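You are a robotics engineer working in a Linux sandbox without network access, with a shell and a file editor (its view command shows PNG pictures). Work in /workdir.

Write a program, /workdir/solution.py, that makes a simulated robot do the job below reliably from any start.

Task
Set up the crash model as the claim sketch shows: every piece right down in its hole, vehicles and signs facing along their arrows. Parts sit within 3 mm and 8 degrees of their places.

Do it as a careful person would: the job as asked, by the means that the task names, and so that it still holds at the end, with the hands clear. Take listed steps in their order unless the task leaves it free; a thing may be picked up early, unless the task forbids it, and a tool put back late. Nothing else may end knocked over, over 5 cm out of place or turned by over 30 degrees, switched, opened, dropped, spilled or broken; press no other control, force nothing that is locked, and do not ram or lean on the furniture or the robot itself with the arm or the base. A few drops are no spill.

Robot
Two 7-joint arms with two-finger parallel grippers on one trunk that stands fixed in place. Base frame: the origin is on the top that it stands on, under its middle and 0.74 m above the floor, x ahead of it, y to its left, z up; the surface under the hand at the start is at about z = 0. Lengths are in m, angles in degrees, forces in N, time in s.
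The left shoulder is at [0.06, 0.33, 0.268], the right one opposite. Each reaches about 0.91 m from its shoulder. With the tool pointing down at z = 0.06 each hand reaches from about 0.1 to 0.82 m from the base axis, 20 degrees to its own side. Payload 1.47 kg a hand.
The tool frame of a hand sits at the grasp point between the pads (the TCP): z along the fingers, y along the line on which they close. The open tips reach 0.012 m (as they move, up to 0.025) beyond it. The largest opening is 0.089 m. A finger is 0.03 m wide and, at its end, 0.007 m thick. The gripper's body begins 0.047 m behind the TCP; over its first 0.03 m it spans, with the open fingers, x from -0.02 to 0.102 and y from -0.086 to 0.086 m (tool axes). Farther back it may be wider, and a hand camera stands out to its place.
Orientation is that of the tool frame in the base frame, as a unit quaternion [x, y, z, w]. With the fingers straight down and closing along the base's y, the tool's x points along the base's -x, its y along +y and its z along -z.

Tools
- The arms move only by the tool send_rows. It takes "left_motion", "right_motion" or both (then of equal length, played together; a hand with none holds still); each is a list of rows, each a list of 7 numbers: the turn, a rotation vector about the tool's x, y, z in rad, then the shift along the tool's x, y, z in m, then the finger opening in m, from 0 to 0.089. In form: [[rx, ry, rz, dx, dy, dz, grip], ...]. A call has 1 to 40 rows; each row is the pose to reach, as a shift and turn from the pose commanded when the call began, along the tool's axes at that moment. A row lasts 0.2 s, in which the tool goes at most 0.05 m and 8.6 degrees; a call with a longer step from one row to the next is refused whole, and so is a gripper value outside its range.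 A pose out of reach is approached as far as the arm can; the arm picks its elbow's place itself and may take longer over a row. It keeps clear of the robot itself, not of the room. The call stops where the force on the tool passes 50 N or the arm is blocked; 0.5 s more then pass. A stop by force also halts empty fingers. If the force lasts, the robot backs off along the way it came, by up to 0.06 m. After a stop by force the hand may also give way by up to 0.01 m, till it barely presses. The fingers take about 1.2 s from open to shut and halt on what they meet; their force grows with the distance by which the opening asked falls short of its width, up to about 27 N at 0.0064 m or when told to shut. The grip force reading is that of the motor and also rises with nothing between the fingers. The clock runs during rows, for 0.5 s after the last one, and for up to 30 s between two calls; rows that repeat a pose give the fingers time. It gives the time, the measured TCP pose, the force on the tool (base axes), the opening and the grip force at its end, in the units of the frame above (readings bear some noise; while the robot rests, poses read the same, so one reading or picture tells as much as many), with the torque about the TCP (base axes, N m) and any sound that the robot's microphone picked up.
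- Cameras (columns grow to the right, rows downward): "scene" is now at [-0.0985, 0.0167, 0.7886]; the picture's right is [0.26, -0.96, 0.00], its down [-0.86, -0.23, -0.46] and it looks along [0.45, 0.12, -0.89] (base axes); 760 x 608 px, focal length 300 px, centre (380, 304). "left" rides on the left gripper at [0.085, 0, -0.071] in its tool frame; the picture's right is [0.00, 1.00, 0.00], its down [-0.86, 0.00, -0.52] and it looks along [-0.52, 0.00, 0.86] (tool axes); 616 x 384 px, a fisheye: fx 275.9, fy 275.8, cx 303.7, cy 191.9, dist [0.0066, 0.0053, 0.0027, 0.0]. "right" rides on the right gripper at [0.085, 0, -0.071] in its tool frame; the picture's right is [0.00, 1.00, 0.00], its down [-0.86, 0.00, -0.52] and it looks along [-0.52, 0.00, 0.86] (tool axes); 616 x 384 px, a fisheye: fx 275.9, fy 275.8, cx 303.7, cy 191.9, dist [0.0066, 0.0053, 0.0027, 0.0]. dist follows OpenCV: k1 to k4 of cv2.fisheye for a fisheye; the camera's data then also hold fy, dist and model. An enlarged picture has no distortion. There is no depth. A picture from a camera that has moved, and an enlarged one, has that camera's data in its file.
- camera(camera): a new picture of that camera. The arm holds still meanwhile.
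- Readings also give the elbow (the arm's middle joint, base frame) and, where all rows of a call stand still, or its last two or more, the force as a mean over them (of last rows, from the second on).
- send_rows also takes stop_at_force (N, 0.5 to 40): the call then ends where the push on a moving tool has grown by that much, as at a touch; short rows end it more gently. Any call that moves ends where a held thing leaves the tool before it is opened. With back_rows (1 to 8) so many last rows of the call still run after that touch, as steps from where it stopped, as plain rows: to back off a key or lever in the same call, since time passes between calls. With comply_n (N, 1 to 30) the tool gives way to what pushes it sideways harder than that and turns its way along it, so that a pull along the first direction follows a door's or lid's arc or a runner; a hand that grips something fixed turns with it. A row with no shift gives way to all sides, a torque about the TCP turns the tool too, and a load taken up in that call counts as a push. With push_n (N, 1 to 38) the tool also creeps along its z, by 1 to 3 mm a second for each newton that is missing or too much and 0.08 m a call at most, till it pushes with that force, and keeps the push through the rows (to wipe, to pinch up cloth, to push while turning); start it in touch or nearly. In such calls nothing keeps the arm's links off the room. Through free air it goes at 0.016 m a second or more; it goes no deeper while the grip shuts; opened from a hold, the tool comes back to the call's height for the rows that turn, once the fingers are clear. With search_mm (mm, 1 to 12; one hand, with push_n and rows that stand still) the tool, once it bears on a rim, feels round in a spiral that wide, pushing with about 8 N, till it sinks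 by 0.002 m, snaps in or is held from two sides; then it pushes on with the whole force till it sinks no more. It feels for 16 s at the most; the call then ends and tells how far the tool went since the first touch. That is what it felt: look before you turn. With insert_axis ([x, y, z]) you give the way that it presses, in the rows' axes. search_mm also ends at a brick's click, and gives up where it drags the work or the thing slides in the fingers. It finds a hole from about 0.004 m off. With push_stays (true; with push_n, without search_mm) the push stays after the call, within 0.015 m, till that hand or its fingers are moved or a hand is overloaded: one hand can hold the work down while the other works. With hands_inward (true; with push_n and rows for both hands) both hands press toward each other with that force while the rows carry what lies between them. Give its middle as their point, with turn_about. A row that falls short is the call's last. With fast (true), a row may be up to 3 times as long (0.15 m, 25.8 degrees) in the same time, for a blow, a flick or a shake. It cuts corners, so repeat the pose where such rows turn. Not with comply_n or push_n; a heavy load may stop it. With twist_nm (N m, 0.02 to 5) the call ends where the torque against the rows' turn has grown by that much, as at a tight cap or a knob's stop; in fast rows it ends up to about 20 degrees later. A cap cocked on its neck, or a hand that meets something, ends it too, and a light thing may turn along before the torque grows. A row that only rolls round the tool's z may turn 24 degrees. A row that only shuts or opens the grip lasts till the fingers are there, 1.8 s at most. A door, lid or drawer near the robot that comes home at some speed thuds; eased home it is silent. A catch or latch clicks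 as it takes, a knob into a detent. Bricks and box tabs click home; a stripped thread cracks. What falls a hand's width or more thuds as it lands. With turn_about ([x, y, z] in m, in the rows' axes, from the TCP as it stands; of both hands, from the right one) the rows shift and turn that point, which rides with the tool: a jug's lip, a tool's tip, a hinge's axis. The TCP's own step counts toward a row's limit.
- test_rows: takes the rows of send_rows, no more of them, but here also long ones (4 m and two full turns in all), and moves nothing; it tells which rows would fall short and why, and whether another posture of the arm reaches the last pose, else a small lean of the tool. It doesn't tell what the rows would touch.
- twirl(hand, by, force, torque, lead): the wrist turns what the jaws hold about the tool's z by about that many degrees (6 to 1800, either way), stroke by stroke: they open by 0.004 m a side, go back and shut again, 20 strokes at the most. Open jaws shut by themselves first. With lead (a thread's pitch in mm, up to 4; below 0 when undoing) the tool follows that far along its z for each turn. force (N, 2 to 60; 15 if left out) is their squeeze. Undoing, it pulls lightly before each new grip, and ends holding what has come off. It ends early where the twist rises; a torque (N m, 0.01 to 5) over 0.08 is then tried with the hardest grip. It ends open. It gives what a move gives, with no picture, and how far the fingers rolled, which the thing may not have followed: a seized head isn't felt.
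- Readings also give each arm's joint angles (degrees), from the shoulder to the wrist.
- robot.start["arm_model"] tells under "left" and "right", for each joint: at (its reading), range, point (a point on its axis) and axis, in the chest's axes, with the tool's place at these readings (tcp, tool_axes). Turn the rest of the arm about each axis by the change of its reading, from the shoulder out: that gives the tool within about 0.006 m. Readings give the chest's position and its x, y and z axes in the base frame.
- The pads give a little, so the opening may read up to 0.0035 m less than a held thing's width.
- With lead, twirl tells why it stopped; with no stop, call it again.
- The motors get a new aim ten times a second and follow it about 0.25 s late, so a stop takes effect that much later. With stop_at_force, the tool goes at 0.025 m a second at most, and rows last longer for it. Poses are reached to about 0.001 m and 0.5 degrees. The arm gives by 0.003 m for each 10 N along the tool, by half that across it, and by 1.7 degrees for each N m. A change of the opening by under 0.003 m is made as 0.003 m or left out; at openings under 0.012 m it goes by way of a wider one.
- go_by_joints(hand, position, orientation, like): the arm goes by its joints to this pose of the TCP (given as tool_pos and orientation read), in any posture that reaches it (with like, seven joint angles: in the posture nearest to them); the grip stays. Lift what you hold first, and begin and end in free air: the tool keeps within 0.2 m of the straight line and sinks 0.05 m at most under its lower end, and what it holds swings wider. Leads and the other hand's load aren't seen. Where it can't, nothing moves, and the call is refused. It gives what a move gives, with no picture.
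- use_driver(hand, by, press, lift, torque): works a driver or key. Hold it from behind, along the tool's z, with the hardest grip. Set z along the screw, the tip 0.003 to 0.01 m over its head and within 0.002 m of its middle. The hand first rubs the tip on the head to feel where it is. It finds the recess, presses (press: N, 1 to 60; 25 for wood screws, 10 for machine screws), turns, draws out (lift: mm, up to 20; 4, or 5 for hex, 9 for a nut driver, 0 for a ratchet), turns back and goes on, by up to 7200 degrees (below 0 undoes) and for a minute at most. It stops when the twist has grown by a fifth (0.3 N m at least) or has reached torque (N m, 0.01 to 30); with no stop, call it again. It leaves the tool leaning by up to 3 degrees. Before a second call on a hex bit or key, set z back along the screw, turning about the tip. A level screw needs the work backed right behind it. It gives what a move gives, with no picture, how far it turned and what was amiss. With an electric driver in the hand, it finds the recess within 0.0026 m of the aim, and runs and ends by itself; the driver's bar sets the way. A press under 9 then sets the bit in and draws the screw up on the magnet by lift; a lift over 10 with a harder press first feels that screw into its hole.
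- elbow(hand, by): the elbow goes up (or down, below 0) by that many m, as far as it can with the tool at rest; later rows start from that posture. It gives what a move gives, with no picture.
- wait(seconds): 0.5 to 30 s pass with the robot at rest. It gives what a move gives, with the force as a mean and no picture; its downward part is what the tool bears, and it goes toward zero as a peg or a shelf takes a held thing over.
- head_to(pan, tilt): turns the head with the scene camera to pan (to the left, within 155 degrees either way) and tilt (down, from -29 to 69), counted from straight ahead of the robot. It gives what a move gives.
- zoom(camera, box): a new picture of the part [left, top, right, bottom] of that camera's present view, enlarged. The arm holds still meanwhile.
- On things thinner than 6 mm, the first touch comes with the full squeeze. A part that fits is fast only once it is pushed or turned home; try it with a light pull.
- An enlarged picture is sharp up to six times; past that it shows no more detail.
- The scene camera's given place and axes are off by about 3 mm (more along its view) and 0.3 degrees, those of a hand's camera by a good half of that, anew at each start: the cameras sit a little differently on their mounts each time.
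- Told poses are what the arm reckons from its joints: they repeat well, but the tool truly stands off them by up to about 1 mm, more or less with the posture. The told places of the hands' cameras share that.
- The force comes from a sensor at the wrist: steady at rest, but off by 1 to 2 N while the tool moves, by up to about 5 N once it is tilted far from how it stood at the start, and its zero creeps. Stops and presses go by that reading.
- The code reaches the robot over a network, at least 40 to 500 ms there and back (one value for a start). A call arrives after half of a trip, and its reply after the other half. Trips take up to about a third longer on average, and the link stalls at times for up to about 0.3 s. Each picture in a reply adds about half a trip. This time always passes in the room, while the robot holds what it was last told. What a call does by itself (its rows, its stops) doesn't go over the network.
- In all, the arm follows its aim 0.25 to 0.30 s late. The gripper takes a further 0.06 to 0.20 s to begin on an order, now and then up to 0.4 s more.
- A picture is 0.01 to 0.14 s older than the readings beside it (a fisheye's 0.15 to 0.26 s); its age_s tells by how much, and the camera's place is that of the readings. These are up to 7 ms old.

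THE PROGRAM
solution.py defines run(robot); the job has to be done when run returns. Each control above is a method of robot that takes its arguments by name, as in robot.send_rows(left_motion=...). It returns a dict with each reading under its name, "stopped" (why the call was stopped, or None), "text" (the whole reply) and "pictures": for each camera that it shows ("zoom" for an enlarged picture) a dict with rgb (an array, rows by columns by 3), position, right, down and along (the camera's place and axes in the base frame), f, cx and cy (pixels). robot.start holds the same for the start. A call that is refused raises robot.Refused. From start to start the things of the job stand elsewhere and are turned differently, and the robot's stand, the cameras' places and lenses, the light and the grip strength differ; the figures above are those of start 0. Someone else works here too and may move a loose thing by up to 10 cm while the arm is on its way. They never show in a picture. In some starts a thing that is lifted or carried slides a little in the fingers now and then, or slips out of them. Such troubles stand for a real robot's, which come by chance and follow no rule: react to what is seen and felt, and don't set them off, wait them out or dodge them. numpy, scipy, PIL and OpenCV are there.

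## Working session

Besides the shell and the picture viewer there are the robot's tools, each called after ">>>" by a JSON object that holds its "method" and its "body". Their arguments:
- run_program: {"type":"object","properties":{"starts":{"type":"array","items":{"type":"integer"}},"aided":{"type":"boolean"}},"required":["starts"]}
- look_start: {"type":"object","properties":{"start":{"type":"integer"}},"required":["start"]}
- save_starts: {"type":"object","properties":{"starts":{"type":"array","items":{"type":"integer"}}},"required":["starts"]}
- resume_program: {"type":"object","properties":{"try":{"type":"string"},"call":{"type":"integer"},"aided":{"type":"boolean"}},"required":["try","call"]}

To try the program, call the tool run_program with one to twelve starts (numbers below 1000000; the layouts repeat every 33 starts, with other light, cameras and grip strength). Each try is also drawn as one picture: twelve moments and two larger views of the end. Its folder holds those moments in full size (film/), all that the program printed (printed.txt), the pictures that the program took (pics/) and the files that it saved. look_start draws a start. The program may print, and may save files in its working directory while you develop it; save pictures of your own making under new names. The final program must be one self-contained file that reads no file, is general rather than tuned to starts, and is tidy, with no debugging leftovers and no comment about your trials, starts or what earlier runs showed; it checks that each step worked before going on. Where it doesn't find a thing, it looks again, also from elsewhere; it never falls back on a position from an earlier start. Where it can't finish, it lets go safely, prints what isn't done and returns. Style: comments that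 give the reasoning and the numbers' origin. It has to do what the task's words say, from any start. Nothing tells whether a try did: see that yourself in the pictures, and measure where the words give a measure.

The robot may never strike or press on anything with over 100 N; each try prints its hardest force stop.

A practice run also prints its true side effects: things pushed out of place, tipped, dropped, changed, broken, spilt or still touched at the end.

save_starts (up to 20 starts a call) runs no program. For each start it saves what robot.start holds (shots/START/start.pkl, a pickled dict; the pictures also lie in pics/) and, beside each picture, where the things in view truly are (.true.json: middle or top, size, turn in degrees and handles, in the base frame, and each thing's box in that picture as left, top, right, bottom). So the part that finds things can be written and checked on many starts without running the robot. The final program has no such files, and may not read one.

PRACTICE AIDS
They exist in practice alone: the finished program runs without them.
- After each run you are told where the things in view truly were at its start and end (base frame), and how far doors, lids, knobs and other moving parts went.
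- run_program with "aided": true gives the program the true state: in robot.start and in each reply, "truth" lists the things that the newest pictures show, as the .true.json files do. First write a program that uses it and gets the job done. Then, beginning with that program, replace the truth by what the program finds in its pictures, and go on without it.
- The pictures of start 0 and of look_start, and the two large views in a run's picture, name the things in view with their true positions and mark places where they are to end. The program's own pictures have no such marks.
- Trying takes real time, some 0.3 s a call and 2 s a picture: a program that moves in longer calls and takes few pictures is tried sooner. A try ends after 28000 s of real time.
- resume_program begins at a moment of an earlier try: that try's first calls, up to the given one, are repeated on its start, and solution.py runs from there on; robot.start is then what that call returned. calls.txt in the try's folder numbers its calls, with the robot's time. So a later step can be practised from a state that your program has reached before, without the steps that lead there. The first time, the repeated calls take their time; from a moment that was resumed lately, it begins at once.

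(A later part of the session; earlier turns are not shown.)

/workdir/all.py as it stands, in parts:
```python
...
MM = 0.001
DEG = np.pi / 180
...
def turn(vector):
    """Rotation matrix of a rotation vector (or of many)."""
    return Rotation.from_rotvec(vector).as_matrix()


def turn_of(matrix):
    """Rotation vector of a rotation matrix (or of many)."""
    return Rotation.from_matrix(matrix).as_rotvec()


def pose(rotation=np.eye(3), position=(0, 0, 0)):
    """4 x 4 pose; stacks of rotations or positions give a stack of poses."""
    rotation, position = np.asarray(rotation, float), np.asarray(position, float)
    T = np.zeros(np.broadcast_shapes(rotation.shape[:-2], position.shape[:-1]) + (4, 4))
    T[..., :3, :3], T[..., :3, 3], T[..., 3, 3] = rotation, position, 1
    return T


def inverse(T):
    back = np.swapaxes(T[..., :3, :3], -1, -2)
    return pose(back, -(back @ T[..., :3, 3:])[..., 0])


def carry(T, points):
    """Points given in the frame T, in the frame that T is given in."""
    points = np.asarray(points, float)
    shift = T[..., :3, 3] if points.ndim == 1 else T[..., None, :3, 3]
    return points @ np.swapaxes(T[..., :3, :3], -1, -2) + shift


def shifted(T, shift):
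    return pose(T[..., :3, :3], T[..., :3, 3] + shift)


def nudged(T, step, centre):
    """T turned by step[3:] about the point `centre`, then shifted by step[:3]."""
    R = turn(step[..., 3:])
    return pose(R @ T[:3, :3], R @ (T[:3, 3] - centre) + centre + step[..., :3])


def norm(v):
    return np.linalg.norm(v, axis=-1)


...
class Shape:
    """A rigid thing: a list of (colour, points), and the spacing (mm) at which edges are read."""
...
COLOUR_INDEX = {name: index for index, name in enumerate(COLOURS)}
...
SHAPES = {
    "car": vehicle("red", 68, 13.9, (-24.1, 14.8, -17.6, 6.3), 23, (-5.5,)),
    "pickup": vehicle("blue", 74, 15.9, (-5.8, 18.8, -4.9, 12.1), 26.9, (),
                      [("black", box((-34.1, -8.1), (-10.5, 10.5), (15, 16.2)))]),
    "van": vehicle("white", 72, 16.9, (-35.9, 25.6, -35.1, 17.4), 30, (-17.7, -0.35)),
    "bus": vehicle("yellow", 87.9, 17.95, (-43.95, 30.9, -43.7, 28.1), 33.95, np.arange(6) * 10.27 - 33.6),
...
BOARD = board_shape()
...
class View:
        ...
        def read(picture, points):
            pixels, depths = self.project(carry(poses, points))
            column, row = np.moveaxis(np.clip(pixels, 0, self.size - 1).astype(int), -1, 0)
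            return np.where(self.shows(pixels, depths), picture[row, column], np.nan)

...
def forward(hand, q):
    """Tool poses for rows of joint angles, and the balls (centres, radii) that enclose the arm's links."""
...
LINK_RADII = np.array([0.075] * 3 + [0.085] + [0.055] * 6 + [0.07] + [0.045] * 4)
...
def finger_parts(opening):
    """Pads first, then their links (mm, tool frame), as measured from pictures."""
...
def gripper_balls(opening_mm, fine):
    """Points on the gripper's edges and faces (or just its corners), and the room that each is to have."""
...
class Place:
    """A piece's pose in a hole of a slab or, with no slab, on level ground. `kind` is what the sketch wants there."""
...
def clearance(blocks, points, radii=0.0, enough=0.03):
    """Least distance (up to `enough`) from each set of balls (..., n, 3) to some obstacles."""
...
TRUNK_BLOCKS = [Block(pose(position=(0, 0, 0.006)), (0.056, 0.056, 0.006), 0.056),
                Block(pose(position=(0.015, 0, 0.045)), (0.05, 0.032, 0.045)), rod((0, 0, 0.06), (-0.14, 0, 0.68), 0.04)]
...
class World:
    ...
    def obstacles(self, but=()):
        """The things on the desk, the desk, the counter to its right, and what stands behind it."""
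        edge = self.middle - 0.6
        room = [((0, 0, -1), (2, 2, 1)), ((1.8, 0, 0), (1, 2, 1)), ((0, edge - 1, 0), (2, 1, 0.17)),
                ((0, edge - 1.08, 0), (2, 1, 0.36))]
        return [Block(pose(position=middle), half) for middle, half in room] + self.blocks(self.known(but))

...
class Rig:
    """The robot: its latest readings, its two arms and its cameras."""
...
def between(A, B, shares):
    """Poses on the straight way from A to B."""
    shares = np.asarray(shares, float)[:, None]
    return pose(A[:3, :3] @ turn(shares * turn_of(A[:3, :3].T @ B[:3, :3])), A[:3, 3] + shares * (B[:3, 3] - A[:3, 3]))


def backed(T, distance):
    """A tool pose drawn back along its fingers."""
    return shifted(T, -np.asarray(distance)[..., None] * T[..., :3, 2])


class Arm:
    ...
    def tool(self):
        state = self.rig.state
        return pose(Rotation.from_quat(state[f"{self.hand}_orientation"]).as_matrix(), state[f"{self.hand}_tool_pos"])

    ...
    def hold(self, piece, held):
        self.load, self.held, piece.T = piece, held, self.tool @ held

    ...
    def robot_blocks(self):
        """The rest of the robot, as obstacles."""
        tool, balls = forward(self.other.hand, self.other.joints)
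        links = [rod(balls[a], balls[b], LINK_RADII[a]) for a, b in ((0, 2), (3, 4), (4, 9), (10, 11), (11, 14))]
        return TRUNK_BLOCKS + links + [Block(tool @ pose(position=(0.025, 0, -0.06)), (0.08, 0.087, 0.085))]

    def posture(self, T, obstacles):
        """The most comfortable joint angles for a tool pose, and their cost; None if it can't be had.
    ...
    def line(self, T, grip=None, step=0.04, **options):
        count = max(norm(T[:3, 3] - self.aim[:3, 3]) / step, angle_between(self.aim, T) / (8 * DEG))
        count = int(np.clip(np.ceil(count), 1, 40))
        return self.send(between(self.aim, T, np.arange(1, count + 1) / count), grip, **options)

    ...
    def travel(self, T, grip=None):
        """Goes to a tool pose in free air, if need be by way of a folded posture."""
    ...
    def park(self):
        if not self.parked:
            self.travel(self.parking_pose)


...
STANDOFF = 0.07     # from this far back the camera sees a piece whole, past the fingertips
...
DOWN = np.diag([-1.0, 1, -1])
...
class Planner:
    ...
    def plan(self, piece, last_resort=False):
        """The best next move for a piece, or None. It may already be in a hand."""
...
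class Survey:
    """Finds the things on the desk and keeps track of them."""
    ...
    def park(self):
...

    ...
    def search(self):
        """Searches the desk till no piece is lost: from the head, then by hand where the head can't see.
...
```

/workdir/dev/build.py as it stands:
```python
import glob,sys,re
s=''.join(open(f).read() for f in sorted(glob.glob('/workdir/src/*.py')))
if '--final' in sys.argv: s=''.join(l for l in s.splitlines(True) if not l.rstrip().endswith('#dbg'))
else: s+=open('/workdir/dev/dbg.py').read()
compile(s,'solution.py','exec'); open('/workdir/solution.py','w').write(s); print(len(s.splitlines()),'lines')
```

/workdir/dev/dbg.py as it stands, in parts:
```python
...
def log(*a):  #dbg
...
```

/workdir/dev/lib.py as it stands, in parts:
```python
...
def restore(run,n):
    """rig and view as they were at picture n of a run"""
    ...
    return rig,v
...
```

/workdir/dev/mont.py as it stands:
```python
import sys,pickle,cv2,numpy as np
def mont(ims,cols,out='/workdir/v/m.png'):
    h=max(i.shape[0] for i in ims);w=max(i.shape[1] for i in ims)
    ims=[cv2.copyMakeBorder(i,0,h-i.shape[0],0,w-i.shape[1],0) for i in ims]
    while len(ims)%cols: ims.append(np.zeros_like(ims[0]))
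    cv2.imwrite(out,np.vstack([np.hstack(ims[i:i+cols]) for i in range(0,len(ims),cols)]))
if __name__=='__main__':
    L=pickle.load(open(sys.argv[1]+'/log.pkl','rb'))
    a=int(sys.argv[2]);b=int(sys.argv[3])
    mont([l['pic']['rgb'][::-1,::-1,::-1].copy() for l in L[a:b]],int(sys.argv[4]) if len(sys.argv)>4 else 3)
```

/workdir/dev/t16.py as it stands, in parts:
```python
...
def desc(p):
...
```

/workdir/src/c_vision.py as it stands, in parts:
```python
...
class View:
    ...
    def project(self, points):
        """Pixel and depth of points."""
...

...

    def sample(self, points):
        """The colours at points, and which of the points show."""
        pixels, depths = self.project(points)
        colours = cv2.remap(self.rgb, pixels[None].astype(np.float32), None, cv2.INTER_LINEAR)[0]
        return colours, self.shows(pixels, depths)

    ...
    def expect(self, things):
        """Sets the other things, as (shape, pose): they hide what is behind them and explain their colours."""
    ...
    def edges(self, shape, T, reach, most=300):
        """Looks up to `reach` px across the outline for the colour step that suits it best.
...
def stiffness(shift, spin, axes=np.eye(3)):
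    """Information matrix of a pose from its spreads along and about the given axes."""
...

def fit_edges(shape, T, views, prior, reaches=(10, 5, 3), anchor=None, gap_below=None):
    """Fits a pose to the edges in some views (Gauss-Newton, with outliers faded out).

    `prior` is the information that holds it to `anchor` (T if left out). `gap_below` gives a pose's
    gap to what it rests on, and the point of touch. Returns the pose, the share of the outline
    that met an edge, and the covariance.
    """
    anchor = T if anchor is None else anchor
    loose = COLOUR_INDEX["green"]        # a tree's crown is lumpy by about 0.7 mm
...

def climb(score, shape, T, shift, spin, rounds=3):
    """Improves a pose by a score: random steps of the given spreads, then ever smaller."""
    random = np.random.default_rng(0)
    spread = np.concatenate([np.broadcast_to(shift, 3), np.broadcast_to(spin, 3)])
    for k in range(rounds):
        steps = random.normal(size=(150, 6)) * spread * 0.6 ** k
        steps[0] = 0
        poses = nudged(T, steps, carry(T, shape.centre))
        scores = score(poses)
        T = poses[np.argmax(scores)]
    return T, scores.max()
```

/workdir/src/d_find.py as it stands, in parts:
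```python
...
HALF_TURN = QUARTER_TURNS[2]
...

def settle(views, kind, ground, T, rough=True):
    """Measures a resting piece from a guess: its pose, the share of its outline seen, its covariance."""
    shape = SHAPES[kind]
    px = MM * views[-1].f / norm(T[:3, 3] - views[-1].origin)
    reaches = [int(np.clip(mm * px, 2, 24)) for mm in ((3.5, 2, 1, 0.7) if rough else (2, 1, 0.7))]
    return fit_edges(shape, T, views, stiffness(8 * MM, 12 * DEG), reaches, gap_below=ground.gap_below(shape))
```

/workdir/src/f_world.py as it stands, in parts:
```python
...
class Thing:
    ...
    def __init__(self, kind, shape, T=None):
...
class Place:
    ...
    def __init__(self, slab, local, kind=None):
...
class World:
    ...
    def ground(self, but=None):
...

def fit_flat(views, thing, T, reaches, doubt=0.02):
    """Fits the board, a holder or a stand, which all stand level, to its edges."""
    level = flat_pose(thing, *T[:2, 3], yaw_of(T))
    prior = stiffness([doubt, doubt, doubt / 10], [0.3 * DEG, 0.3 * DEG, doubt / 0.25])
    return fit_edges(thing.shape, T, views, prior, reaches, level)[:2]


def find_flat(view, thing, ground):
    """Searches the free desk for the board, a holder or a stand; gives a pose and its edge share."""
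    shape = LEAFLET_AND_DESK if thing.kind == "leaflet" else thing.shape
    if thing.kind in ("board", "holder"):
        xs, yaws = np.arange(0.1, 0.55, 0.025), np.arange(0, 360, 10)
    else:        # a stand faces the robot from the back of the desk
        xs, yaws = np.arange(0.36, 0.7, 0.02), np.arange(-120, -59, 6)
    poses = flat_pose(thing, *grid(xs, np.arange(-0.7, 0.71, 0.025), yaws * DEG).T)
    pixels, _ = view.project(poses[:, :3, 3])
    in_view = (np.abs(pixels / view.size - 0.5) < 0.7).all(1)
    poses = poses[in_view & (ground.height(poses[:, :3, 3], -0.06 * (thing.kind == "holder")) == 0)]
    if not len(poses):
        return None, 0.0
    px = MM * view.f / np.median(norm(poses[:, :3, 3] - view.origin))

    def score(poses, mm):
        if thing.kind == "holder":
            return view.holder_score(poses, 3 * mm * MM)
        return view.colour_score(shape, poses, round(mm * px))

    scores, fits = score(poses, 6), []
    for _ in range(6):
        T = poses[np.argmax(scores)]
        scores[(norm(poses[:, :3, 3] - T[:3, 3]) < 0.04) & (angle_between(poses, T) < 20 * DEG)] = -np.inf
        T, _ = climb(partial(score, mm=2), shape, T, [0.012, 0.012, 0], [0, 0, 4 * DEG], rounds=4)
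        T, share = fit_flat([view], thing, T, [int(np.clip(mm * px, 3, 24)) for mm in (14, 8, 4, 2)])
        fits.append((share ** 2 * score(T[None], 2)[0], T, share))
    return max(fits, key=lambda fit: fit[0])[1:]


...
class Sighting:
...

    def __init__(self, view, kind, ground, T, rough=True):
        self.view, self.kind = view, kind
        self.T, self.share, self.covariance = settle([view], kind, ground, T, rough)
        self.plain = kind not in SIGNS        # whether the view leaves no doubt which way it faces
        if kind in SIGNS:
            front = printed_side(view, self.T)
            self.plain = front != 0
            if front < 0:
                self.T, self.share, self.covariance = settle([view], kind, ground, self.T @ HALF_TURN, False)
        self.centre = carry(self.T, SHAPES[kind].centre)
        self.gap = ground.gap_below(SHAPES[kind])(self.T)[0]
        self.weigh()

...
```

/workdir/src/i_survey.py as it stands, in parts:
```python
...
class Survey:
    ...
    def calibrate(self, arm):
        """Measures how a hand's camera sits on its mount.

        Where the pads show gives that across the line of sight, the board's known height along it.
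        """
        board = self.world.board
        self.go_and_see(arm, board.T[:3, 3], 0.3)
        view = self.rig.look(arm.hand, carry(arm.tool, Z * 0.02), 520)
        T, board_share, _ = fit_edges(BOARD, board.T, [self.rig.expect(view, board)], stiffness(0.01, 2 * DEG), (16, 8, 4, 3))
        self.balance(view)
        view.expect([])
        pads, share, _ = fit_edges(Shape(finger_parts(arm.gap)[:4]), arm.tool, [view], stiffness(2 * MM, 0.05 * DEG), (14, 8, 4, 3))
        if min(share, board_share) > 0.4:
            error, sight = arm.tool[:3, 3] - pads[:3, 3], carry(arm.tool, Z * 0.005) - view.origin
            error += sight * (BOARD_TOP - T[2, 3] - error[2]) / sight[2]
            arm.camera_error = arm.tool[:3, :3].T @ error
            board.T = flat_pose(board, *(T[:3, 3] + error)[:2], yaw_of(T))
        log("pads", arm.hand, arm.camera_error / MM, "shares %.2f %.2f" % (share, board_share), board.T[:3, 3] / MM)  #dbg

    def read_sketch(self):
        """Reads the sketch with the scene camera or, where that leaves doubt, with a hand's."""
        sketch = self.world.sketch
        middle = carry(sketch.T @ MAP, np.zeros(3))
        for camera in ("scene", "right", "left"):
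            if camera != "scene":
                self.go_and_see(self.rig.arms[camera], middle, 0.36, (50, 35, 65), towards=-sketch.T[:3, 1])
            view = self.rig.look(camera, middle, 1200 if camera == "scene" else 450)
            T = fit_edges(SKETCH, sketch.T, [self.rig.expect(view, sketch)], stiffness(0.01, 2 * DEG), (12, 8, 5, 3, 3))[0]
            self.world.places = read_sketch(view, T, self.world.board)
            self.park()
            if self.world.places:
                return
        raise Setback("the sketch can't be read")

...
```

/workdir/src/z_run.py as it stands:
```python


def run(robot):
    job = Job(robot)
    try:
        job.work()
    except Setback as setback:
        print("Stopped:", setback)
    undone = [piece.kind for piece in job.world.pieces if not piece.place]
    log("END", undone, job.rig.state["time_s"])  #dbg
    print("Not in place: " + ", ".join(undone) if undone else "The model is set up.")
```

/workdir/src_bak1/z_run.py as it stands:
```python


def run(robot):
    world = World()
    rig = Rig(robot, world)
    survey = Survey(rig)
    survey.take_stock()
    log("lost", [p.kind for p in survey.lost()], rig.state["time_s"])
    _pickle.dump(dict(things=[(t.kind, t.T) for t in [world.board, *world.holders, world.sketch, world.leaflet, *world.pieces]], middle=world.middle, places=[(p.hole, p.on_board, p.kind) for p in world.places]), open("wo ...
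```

```bash
cd /workdir && python - <<'E'
import pickle
d=pickle.load(open('runs/013_start1/v039.pkl','rb')); st=d['state']
print(st['left_tool_pos'],st['left_orientation'],st['left_joint angles'],st['left_finger_gap'],{k:v for k,v in d['pic'].items() if k!='rgb'})
print(st["left joints allow a turn about the tool's z of"])
E
cat > dev/t18.py <<'E'
exec(open('/workdir/dev/lib.py').read())
# the arm's postures at the stalls
for hand,q in (('left',[61,10,20,131,2,20,162]),('left',[87,2,-7,126,8,32,159]),('left',[49,14,34,120,1,54,53]),('left',[48,11,35,117,3,59,51]),('left',[45,9,43,128,-37,36,71]),('left',[44,8,43,128,-35,36,70])):
    T,b=forward(hand,np.radians(q)); print(q,'tool',T[:3,3],'z',T[:3,2],'x',T[:3,0],'elbow',b[3],'wrist',b[10], 'room %.3f'%clearance(TRUNK_BLOCKS,b[4:],LINK_RADII[4:],1.0), 'grip room %.3f'%clearance(TRUNK_BLOCKS,carry(T,gripper_balls(36,False)[0]),0,1.0))
E
python dev/t18.py
```

```text
[0.3282, 0.1602, 0.0837] [0.685, 0.684, -0.175, 0.176] [40.3, -18.1, -19.3, 165.4, 47.1, 28.9, 70.0] 0.0239 {'position': array([0.3277, 0.2686, 0.105 ]), 'right': array([ 1.    , -0.0014,  0.0023]), 'down': array([-0.0027, -0.5021,  0.8648]), 'along': array([-1.000e-04, -8.648e-01, -5.021e-01]), 'f': 580.8, 'cx': 312.5, 'cy': 311.4, 'age_s': 0.205}
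[320.0, -110.0]
[61, 10, 20, 131, 2, 20, 162] tool [ 0.137 -0.197  0.127] z [-0.013 -0.342 -0.94 ] x [ 0.109  0.934 -0.341] elbow [0.093 0.234 0.548] wrist [ 0.125 -0.042  0.334] room 0.077 grip room 0.045
[87, 2, -7, 126, 8, 32, 159] tool [ 0.144 -0.2    0.204] z [-0.009 -0.352 -0.936] x [ 0.086  0.932 -0.352] elbow [0.07  0.268 0.559] wrist [ 0.125 -0.045  0.409] room 0.085 grip room 0.045
[49, 14, 34, 120, 1, 54, 53] tool [ 0.101 -0.138  0.123] z [-0.161  0.078 -0.984] x [ 0.861 -0.477 -0.178] elbow [0.112 0.225 0.542] wrist [ 0.131 -0.082  0.373] room 0.066 grip room 0.048
[48, 11, 35, 117, 3, 59, 51] tool [ 0.101 -0.143  0.16 ] z [-0.164  0.067 -0.984] x [ 0.851 -0.496 -0.175] elbow [0.103 0.237 0.547] wrist [ 0.13  -0.085  0.409] room 0.063 grip room 0.044
[45, 9, 43, 128, -37, 36, 71] tool [ 0.118 -0.179  0.144] z [ 0.265 -0.236 -0.935] x [ 0.666 -0.657  0.354] elbow [0.094 0.245 0.551] wrist [ 0.086 -0.053  0.367] room 0.051 grip room 0.031
[44, 8, 43, 128, -35, 36, 70] tool [ 0.126 -0.179  0.15 ] z [ 0.263 -0.235 -0.936] x [ 0.685 -0.637  0.353] elbow [0.092 0.25  0.553] wrist [ 0.092 -0.052  0.372] room 0.057 grip room 0.031
```

```bash
cd /workdir && cp src/z_run.py /tmp/z_run_main.py && cat > /tmp/z_explore.py <<'E'


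def run(robot):
    world = World(); rig = Rig(robot, world); survey = Survey(rig)
    for arm in rig.arms.values():
        arm.line(shifted(arm.aim, np.array([-0.05, 0, 0.12])))
    survey.park()
    arm = rig.arms["left"]
    arm.travel(pose(DOWN, (0.33, 0.05, 0.3)))
    out = []
    def test(poses):
        steps = inverse(arm.aim) @ np.array(poses)
        rows = np.column_stack([turn_of(steps[:, :3, :3]), steps[:, :3, 3], np.full(len(steps), 0.04)])
        t = _time.time(); r = robot.test_rows(left_motion=rows.tolist()); return r, _time.time() - t
    k = 0
    for z in (0.05, 0.13, 0.25):
        for yaw in (0, 90, -90):
            for (x0, y0), (x1, y1) in (((0.3, 0), (0.0, 0)), ((0.3, -0.33), (0.06, -0.33)), ((0.3, 0.33), (0.06, 0.33)), ((0.25, -0.15), (-0.05, -0.15)), ((0.25, 0.15), (-0.05, 0.15))):
                R = turn(Z * yaw * DEG) @ DOWN
                poses = [pose(R, (x0, y0, 0.3))] + list(between(pose(R, (x0, y0, z)), pose(R, (x1, y1, z)), np.linspace(0, 1, 39)))
                r, dt = test(poses)
                out.append((z, yaw, poses, {a: b for a, b in r.items() if a != "pictures"}))
                if k < 2: log(r, dt)
                k += 1
    _pickle.dump(out, open("tests.pkl", "wb"))
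E
cp /tmp/z_explore.py src/z_run.py && python dev/build.py; cp /tmp/z_run_main.py src/z_run.py
```

```text
2275 lines
```

>>> {"method": "run_program", "body": {"starts": [1]}}

```text
start 1: the program ran to its end; ended at 33 s after 53 calls; force stops 0; side effects: none; picture: runs/014_start1/film.png
truly, at the start (base frame, m): model pickup middle [0.14, 0.063, 0.018], turned -26.0 degrees; model car middle [0.183, 0.424, 0.016], turned -158.0 degrees; model bus middle [0.364, 0.624, 0.022], turned -136.0 degrees; model van middle [0.091, -0.089, 0.019], turned 14.0 degrees; model barrel middle [0.16, 0.245, 0.016], turned 91.0 degrees; model barrel middle [0.409, -0.336, 0.016], turned 112.0 degrees; model hydrant middle [0.491, 0.482, 0.018], turned -95.0 degrees; impact marker middle [0.322, -0.194, 0.04], turned -88.0 degrees; stop sign middle [0.38, -0.135, 0.046], turned -88.0 degrees; stop sign middle [0.375, 0.377, 0.046], turned -90.0 degrees; speed limit sign middle [0.375, 0.487, 0.046], turned -90.0 degrees; school sign middle [0.288, -0.311, 0.039], turned -71.0 degrees; model street lamp middle [0.442, -0.188, 0.05], turned -88.0 degrees; model tree middle [0.174, -0.16, 0.035], turned -73.0 degrees; model tree middle [0.468, 0.393, 0.035], turned 110.0 degrees; model piece holder middle [0.347, -0.188, 0.009], turned -88.0 degrees
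truly, at the end (base frame, m): model pickup middle [0.14, 0.063, 0.018], turned -26.0 degrees; model car middle [0.183, 0.424, 0.016], turned -158.0 degrees; model bus middle [0.364, 0.624, 0.022], turned -136.0 degrees; model van middle [0.091, -0.089, 0.019], turned 14.0 degrees; model barrel middle [0.16, 0.245, 0.016], turned 91.0 degrees; model barrel middle [0.409, -0.336, 0.016], turned 112.0 degrees; model hydrant middle [0.491, 0.482, 0.018], turned -95.0 degrees; impact marker middle [0.322, -0.194, 0.04], turned -88.0 degrees; stop sign middle [0.38, -0.135, 0.046], turned -88.0 degrees; stop sign middle [0.375, 0.377, 0.046], turned -90.0 degrees; speed limit sign middle [0.375, 0.487, 0.046], turned -90.0 degrees; school sign middle [0.288, -0.311, 0.039], turned -71.0 degrees; model street lamp middle [0.442, -0.188, 0.05], turned -88.0 degrees; model tree middle [0.174, -0.16, 0.035], turned -73.0 degrees; model tree middle [0.468, 0.393, 0.035], turned 110.0 degrees; crossroads board middle [0.35, 0.12, 0.01], turned -90.0 degrees
```

```bash
cd /workdir && cut -c1-1500 runs/014_start1/log.txt
```

```text
[1] {'stopped': None, 'text': "left hand would fall short: row 26, 27, 28, 29, 30, 31, 32, 33, 34, 35, 36, 37, 38, 39, 40 (row 26: the arm would meet the robot's body; short by 0.008 m and 0.0 degrees; no clear posture reaches the last pose from here)", 'left hand would fall short': "row 26, 27, 28, 29, 30, 31, 32, 33, 34, 35, 36, 37, 38, 39, 40 (row 26: the arm would meet the robot's body; short by 0.008 m and 0.0 degrees; no clear posture reaches the last pose from here)", 'pictures': {}} 2.407921552658081
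[1] {'stopped': None, 'text': 'left hand would fall short: row 1, 2, 12, 13, 14, 15, 16, 17, 18, 19, 20, 21, 22, 23, 24, 25, 26, 27, 28, 29, 30, 31, 32, 33, 34, 35, 36, 37, 38, 39, 40 (row 1: the arm is stretched; short by 0.045 m and 0.0 degrees; no clear posture reaches the last pose from here)', 'left hand would fall short': 'row 1, 2, 12, 13, 14, 15, 16, 17, 18, 19, 20, 21, 22, 23, 24, 25, 26, 27, 28, 29, 30, 31, 32, 33, 34, 35, 36, 37, 38, 39, 40 (row 1: the arm is stretched; short by 0.045 m and 0.0 degrees; no clear posture reaches the last pose from here)', 'pictures': {}} 3.010383129119873
```

```bash
cd /workdir && cat > dev/t19.py <<'E'
exec(open('/workdir/dev/lib.py').read())
import re
out=pickle.load(open('runs/014_start1/tests.pkl','rb'))
for z,yaw,poses,r in out:
    t=r['text']; m=re.search(r'short: row ([\d, ]+)\(row \d+: ([^;]*);',t)
    if not m: print(z,yaw,poses[-1][:2,3],t[:60]); continue
    rows=[int(x) for x in m.group(1).replace(',',' ').split()]; first=rows[-1]
    while first-1 in rows: first-=1
    T=poses[max(first-2,0)]; P=carry(T,gripper_balls(40,True)[0]); sh=carry(T,-Z*np.array([.27,.235,.2,.165])[:,None])
    d=[min(clearance([b],P,0,1.),clearance([b],sh,0.045,1.)) for b in TRUNK_BLOCKS]
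    print(z,yaw,poses[-1][:2,3],'first',first,T[:2,3],m.group(2)[:30],'| nearest block',np.argmin(d),'%.0f mm'%(min(d)/MM))
E
python dev/t19.py
```

```text
0.05 0 [0. 0.] first 26 [0.118 0.   ] the arm would meet the robot's | nearest block 2 -11 mm
0.05 0 [ 0.06 -0.33] first 12 [ 0.243 -0.33 ] the arm is stretched | nearest block 9 20 mm
0.05 0 [0.06 0.33] first 11 [0.249 0.33 ] the arm would meet the robot's | nearest block 5 21 mm
0.05 0 [-0.05 -0.15] first 24 [ 0.084 -0.15 ] the arm would meet the other a | nearest block 9 51 mm
0.05 0 [-0.05  0.15] every row is in reach
0.05 90 [0. 0.] first 27 [0.111 0.   ] the arm would meet the robot's | nearest block 1 -6 mm
0.05 90 [ 0.06 -0.33] first 16 [ 0.218 -0.33 ] the arm is stretched | nearest block 9 30 mm
0.05 90 [0.06 0.33] first 14 [0.231 0.33 ] joint 2, 4 at its end (1 is at | nearest block 5 42 mm
0.05 90 [-0.05 -0.15] first 23 [ 0.092 -0.15 ] the arm would meet the other a | nearest block 9 19 mm
0.05 90 [-0.05  0.15] first 24 [0.084 0.15 ] the arm would meet the robot's | nearest block 1 30 mm
0.05 -90 [0. 0.] first 27 [0.111 0.   ] the arm would meet the robot's | nearest block 1 -6 mm
0.05 -90 [ 0.06 -0.33] first 16 [ 0.218 -0.33 ] joint 7 at its end (1 is at th | nearest block 9 30 mm
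0.05 -90 [0.06 0.33] first 2 [0.3  0.33] joint 2, 7 at its end (1 is at | nearest block 5 95 mm
0.05 -90 [-0.05 -0.15] first 1 [ 0.25 -0.15] joint 1, 7 at its end (1 is at | nearest block 9 132 mm
0.05 -90 [-0.05  0.15] every row is in reach
0.13 0 [0. 0.] first 29 [0.095 0.   ] the arm would meet the robot's | nearest block 2 -17 mm
0.13 0 [ 0.06 -0.33] first 14 [ 0.231 -0.33 ] the arm is stretched | nearest block 9 -11 mm
0.13 0 [0.06 0.33] first 13 [0.237 0.33 ] the arm would meet the robot's | nearest block 5 -5 mm
0.13 0 [-0.05 -0.15] first 21 [ 0.108 -0.15 ] the arm would meet the other a | nearest block 9 39 mm
0.13 0 [-0.05  0.15] every row is in reach
0.13 90 [0. 0.] first 31 [0.079 0.   ] the arm would meet the robot's | nearest block 2 -2 mm
0.13 90 [ 0.06 -0.33] first 17 [ 0.212 -0.33 ] the arm is stretched | nearest block 9 4 mm
0.13 90 [0.06 0.33] first 16 [0.218 0.33 ] the arm would meet the robot's | nearest block 5 10 mm
0.13 90 [-0.05 -0.15] first 17 [ 0.139 -0.15 ] the arm would meet the other a | nearest block 9 17 mm
0.13 90 [-0.05  0.15] every row is in reach
0.13 -90 [0. 0.] first 31 [0.079 0.   ] the arm would meet the robot's | nearest block 2 -2 mm
0.13 -90 [ 0.06 -0.33] first 17 [ 0.212 -0.33 ] joint 7 at its end (1 is at th | nearest block 9 4 mm
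0.13 -90 [0.06 0.33] first 2 [0.3  0.33] joint 2, 7 at its end (1 is at | nearest block 5 95 mm
0.13 -90 [-0.05 -0.15] first 1 [ 0.25 -0.15] joint 1, 7 at its end (1 is at | nearest block 9 132 mm
0.13 -90 [-0.05  0.15] every row is in reach
0.25 0 [0. 0.] first 33 [0.063 0.   ] the arm would meet the robot's | nearest block 2 -21 mm
0.25 0 [ 0.06 -0.33] first 20 [ 0.193 -0.33 ] the arm is stretched | nearest block 9 -15 mm
0.25 0 [0.06 0.33] first 17 [0.212 0.33 ] the arm would meet the robot's | nearest block 5 -15 mm
0.25 0 [-0.05 -0.15] first 17 [ 0.139 -0.15 ] the arm would meet the other a | nearest block 9 53 mm
0.25 0 [-0.05  0.15] every row is in reach
0.25 90 [0. 0.] first 35 [0.047 0.   ] the arm would meet the robot's | nearest block 2 -6 mm
0.25 90 [ 0.06 -0.33] first 20 [ 0.193 -0.33 ] the arm is stretched | nearest block 9 -15 mm
0.25 90 [0.06 0.33] first 18 [0.205 0.33 ] the arm would meet the robot's | nearest block 5 -3 mm
0.25 90 [-0.05 -0.15] first 17 [ 0.139 -0.15 ] the arm would meet the other a | nearest block 9 17 mm
0.25 90 [-0.05  0.15] every row is in reach
0.25 -90 [0. 0.] first 35 [0.047 0.   ] the arm would meet the robot's | nearest block 2 -6 mm
0.25 -90 [ 0.06 -0.33] first 20 [ 0.193 -0.33 ] joint 7 at its end (1 is at th | nearest block 9 -15 mm
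0.25 -90 [0.06 0.33] first 17 [0.212 0.33 ] joint 2, 7 at its end (1 is at | nearest block 5 4 mm
0.25 -90 [-0.05 -0.15] first 1 [ 0.25 -0.15] joint 1, 7 at its end (1 is at | nearest block 9 132 mm
0.25 -90 [-0.05  0.15] every row is in reach
```

```bash
cd /workdir && cat > dev/t20.py <<'E'
exec(open('/workdir/dev/t16.py').read().split("if __name__")[0])
W=pickle.load(open('runs/012_start1/world.pkl','rb'))
def at(run,n):
    rig,v=restore(run,n); w=rig.world; w.places=[Place(w.board,T,k) for h,T,k in W['places']]
    for p in w.pieces:
        for pl in w.places:
            if p.T is not None and pl.kind==p.kind and norm((p.T-pl.T)[:3,3])<0.003: p.place=pl
    for h,(k,held) in v.d['held'].items():
        if k:
            a=rig.arms[h]; p=min((p for p in w.pieces if p.kind==k),key=lambda p:norm((p.T-a.tool@held)[:3,3])); a.hold(p,held); a.grip=0
    return rig,v
if __name__=='__main__':
  for run,n,i in (('013_start1',86,6),('013_start13',32,0)):
    rig,v=at(run,n); w=rig.world; piece=w.pieces[i]; piece.measured=True
    p=Planner(rig).plan(piece); print(desc(p)); arm=p.arm; T=backed(piece.T@p.grip,STANDOFF)
    q,c=arm.posture(T,w.obstacles()+arm.robot_blocks()); print(np.degrees(arm.joints).round(),np.degrees(q).round(),c,T[:3,3],T[:3,2])
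    tools,balls=forward(arm.hand,np.linspace(arm.joints,q,10)); pts,room=gripper_balls(89,False)
    print((clearance(w.obstacles(),carry(tools,pts),room)/MM).round()); print([(clearance([b],carry(tools,pts),room,.1).min()/MM).round() for b in arm.robot_blocks()]); print([(clearance([b],balls[:,4:],LINK_RADII[4:],.1).min()/MM).round() for b in arm.robot_blocks()])
E
grep -n "picture" runs/013_start13/log.txt | grep "t=1[2-4]" | tail -2; python dev/t20.py
```

```text
104:[54]   picture 31 right t=129
107:[56]   picture 32 right t=129
barrel      up -0.08 left  w15 tip [ 4. -2. 17.]        lean   66/ -30 cost 12.8 -> OWN
[ 21. -34.  20. 156.  17.  59.  58.] [145.  11. -23. 158. -51.  70. 150.] 4.039270676027003 [0.125 0.104 0.062] [ 0.912  0.032 -0.409]
[30. 30. 30. 30. 30. 30. 26. 22. 24. 30.]
[np.float64(46.0), np.float64(-14.0), np.float64(11.0), np.float64(100.0), np.float64(87.0), np.float64(67.0), np.float64(100.0), np.float64(100.0), np.float64(100.0), np.float64(100.0), np.float64(100.0), np.float64(100.0), np.float64(100.0), np.float64(100.0), np.float64(100.0), np.float64(100.0), np.float64(100.0)]
[np.float64(81.0), np.float64(31.0), np.float64(-57.0), np.float64(100.0), np.float64(100.0), np.float64(85.0), np.float64(100.0), np.float64(100.0), np.float64(100.0), np.float64(100.0), np.float64(100.0), np.float64(100.0), np.float64(100.0), np.float64(100.0), np.float64(100.0), np.float64(100.0), np.float64(100.0)]
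car         up  0.00 left  w68 tip [0. 1. 9.]           lean   60/ -30 cost 14.0 -> OWN
[  4. -35. -28. 104. -16. 107.  20.] [ 105.   65.   74.  168.  -34.   69. -111.] 3.7038714679830615 [0.064 0.477 0.059] [ 0.857  0.112 -0.504]
[ 30.  30.  30.  30.  30.  10. -35. -44. -16.  30.]
[np.float64(21.0), np.float64(4.0), np.float64(26.0), np.float64(20.0), np.float64(-29.0), np.float64(35.0), np.float64(-24.0), np.float64(100.0), np.float64(100.0), np.float64(100.0), np.float64(100.0), np.float64(100.0), np.float64(100.0), np.float64(100.0), np.float64(100.0), np.float64(100.0), np.float64(100.0)]
[np.float64(47.0), np.float64(7.0), np.float64(-51.0), np.float64(100.0), np.float64(74.0), np.float64(42.0), np.float64(46.0), np.float64(100.0), np.float64(100.0), np.float64(100.0), np.float64(100.0), np.float64(100.0), np.float64(100.0), np.float64(100.0), np.float64(100.0), np.float64(100.0), np.float64(100.0)]
```

```bash
cd /workdir && python - <<'E'
p='/workdir/src/c_vision.py'; s=open(p).read()
a=s.index('def fit_edges('); b=s.index('def climb(')
s=s[:a]+'''SWELL = 0.15 * MM       # blur and glare move a whole outline in or out by about this much


def fit_edges(shape, T, view, prior, reaches, anchor=None, gap_below=None):
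    """Fits a pose to the edges in a view (Gauss-Newton, with outliers faded out).

    `prior` is the information that holds it to `anchor` (T if left out). `gap_below` gives a pose's
    gap to what it rests on, and the point of touch. The outline's swell is a seventh unknown, so that
    it isn't taken for nearness. Returns the pose and the share of the outline that met an edge.
    """
    anchor, swell = T if anchor is None else anchor, 0.0
    prior = np.pad(prior, (0, 1)) + np.diag([0] * 6 + [SWELL ** -2])
    for reach in reaches:
        points, normals, targets, weight, inner = view.edges(shape, T, reach)
        roughness = np.where(shape.colours[inner] == COLOUR_INDEX["green"], 0.7, 0.12) * MM        # a tree's crown is lumpy
        for width in (reach, reach / 2, max(reach / 4, 1.0)):
            centre, placed = carry(T, shape.centre), carry(T, points)
            pixels, depths = view.project(placed)
            miss = ((pixels - targets) * normals).sum(1) + swell * view.f / depths
            tip = -((pixels - view.middle) * normals).sum(1, keepdims=True)
            push = np.hstack([view.f * normals, tip]) / depths[:, None] @ view.camera[:3, :3].T
            J = np.column_stack([push, np.cross(placed - centre, push), view.f / depths])
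            scatter = np.hypot(0.5, roughness * view.f / depths)
            w = weight / (1 + (miss / (width * 1.5 * scatter)) ** 2) ** 2
            w /= scatter ** 2 * max(1, len(miss) / 25)        # neighbours err alike: 25 count as independent
            off = np.concatenate([centre - carry(anchor, shape.centre), turn_of(T[:3, :3] @ anchor[:3, :3].T), [swell]])
            H, g = prior + J.T @ (J * w[:, None]), prior @ off + J.T @ (w * miss)
            if gap_below:
                gap, touch = gap_below(T)
                J = np.concatenate([Z, np.cross(touch - centre, Z), [0]])
                w = 1 / (0.7 * MM) ** 2 / (1 + (gap / (6 * MM)) ** 2) ** 2
                H, g = H + w * np.outer(J, J), g + w * gap * J
            step = -np.linalg.solve(H, g)
            T, swell = nudged(T, step[:6], centre), swell + step[6]
    view.swell = swell  #dbg
    return T, np.minimum(2 * weight, 1) @ np.exp(-0.5 * (miss / (1.7 * scatter)) ** 2) / max(len(miss), 20)


'''+s[b:]
s=s.replace('''    def sample(self, points):''','''    def reaches(self, point, *millimetres):
        """Lengths at a point in px, as far as an edge is to be looked for."""
        return [int(np.clip(mm * MM * self.f / norm(point - self.origin), 2, 24)) for mm in millimetres]

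    def sample(self, points):''')
open(p,'w').write(s)
p='/workdir/src/d_find.py'; s=open(p).read()
a=s.index('def settle(')
s=s[:a]+'''def settle(view, kind, ground, T):
    """Measures a resting piece from a guess: its pose, and the share of its outline seen."""
    shape = SHAPES[kind]
    return fit_edges(shape, T, view, stiffness(8 * MM, 12 * DEG), view.reaches(T[:3, 3], 3.5, 2, 1, 0.7),
                     gap_below=ground.gap_below(shape))
'''
open(p,'w').write(s)
p='/workdir/src/f_world.py'; s=open(p).read()
s=s.replace('def fit_flat(views,','def fit_flat(view,').replace('fit_edges(thing.shape, T, views, prior, reaches, level)[:2]','fit_edges(thing.shape, T, view, prior, reaches, level)').replace('fit_flat([view]','fit_flat(view')
s=s.replace('def __init__(self, view, kind, ground, T, rough=True):','def __init__(self, view, kind, ground, T):')
s=s.replace('self.T, self.share, self.covariance = settle([view], kind, ground, T, rough)','self.T, self.share = settle(view, kind, ground, T)')
s=s.replace('self.T, self.share, self.covariance = settle([view], kind, ground, self.T @ HALF_TURN, False)','self.T, self.share = settle(view, kind, ground, self.T @ HALF_TURN)')
open(p,'w').write(s)
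p='/workdir/src/i_survey.py'; s=open(p).read()
s=s.replace('T, board_share, _ = fit_edges(BOARD, board.T, [self.rig.expect(view, board)],','T, board_share = fit_edges(BOARD, board.T, self.rig.expect(view, board),')
s=s.replace('pads, share, _ = fit_edges(Shape(finger_parts(arm.gap)[:4]), arm.tool, [view],','pads, share = fit_edges(Shape(finger_parts(arm.gap)[:4]), arm.tool, view,')
s=s.replace('[self.rig.expect(view, sketch)]','self.rig.expect(view, sketch)').replace('fit_flat([view]','fit_flat(view')
open(p,'w').write(s)
E
cat > dev/t21.py <<'E'
exec(open('/workdir/dev/t20.py').read().split("if __name__=='__main__':\n  for run,n,i")[0])
import re
# pre-grasp pictures: fit with no ground, by swell
rows={}
for run in ('013_start1','013_start13','013_start22'):
    L=open('runs/%s/log.txt'%run).read(); L=L[L.index('MOVE'):]
    for m in re.finditer(r'picture (\d+) (?:left|right) t=\d+\n(?:.*holder moved.*\n)*.*examined (.*) as .* \[(.*)\] moved',L):
        n,k,c=int(m.group(1)),m.group(2),np.array(m.group(3).split(),float)*MM
        rig,v=at(run,n); w=rig.world; piece=min((p for p in w.pieces if p.kind==k and p.T is not None),key=lambda p:norm(p.centre-c)); rig.expect(v,piece)
        g=w.ground(); SWELL=1e-6; T0,sh=settle(v,k,g,piece.T)
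        if sh<0.6: continue
        r=[]
        for SWELL in (1e-6,0.1*MM,0.3*MM):
            T,sh=fit_edges(piece.shape,T0,v,stiffness(8*MM,12*DEG),v.reaches(c,2,1,.7,.7)); r+=[g.gap_below(piece.shape)(T)[0]/MM]
        rows.setdefault(k,[]).append(r+[v.swell/MM,sh])
for k,r in rows.items(): r=np.array(r); print('%-12s'%k,len(r),'mean',r.mean(0),'sd',r.std(0))
E
python dev/t21.py
```

```text
car          2 mean [-1.536 -1.512 -3.787  0.     0.858] sd [0.236 0.502 1.614 0.048 0.009]
pickup       5 mean [-0.593 -0.529 -0.637 -0.008  0.821] sd [0.64  0.168 0.665 0.126 0.037]
van          2 mean [-0.823 -0.413  0.027 -0.09   0.913] sd [0.377 0.233 0.071 0.041 0.026]
bus          3 mean [-0.755  0.005  0.659 -0.142  0.908] sd [0.802 1.137 1.327 0.101 0.021]
marker       3 mean [ 0.79   0.803  0.838 -0.002  0.982] sd [0.523 0.9   1.216 0.036 0.009]
hydrant      3 mean [ 0.668  0.826  1.002 -0.02   0.942] sd [0.047 0.2   0.63  0.032 0.02 ]
barrel       6 mean [-0.724 -0.737 -0.698 -0.006  0.917] sd [0.535 0.536 0.683 0.034 0.014]
stop sign    7 mean [ 1.38   1.518 -0.322 -0.033  0.915] sd [0.698 1.659 3.345 0.077 0.04 ]
speed sign   3 mean [ 0.921 -1.36  -0.97  -0.035  0.917] sd [1.256 1.777 2.391 0.094 0.023]
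school sign  7 mean [-2.428 -0.959 -0.349 -0.073  0.872] sd [1.84  1.004 2.85  0.135 0.053]
tree         6 mean [ 1.551  1.814  2.271 -0.069  0.947] sd [1.362 1.193 1.04  0.043 0.017]
lamp         3 mean [-2.033 -0.842 -0.006 -0.103  0.965] sd [0.216 0.449 0.657 0.039 0.008]
```

```bash
cd /workdir; ls; wc -l src/*.py; ls dev; cat dev/build.py
```

```text
all.py
dev
pics
runs
shots
solution.py
src
src_bak1
start0
v
   204 src/a_geom.py
   169 src/b_shapes.py
   266 src/c_vision.py
   130 src/d_find.py
   137 src/e_body.py
   343 src/f_world.py
   266 src/g_arm.py
   252 src/h_plan.py
   282 src/i_survey.py
   177 src/j_job.py
    11 src/z_run.py
  2237 total
build.py
cal.py
cmp.py
dbg.py
e1.py
e2.py
e3.py
e4.py
e5.py
fits.pkl
kin0.py
lg.sh
lib.py
metric.py
mont.py
show.py
t1.py
t10.py
t11.py
t12.py
t13.py
t14.py
t15.py
t16.py
t17.py
t18.py
t19.py
t2.py
t20.py
t21.py
t3.py
t4.py
t5.py
t6.py
t7.py
t8.py
t9.py
import glob,sys,re
s=''.join(open(f).read() for f in sorted(glob.glob('/workdir/src/*.py')))
if '--final' in sys.argv: s=''.join(l for l in s.splitlines(True) if not l.rstrip().endswith('#dbg'))
else: s+=open('/workdir/dev/dbg.py').read()
compile(s,'solution.py','exec'); open('/workdir/solution.py','w').write(s); print(len(s.splitlines()),'lines')
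```

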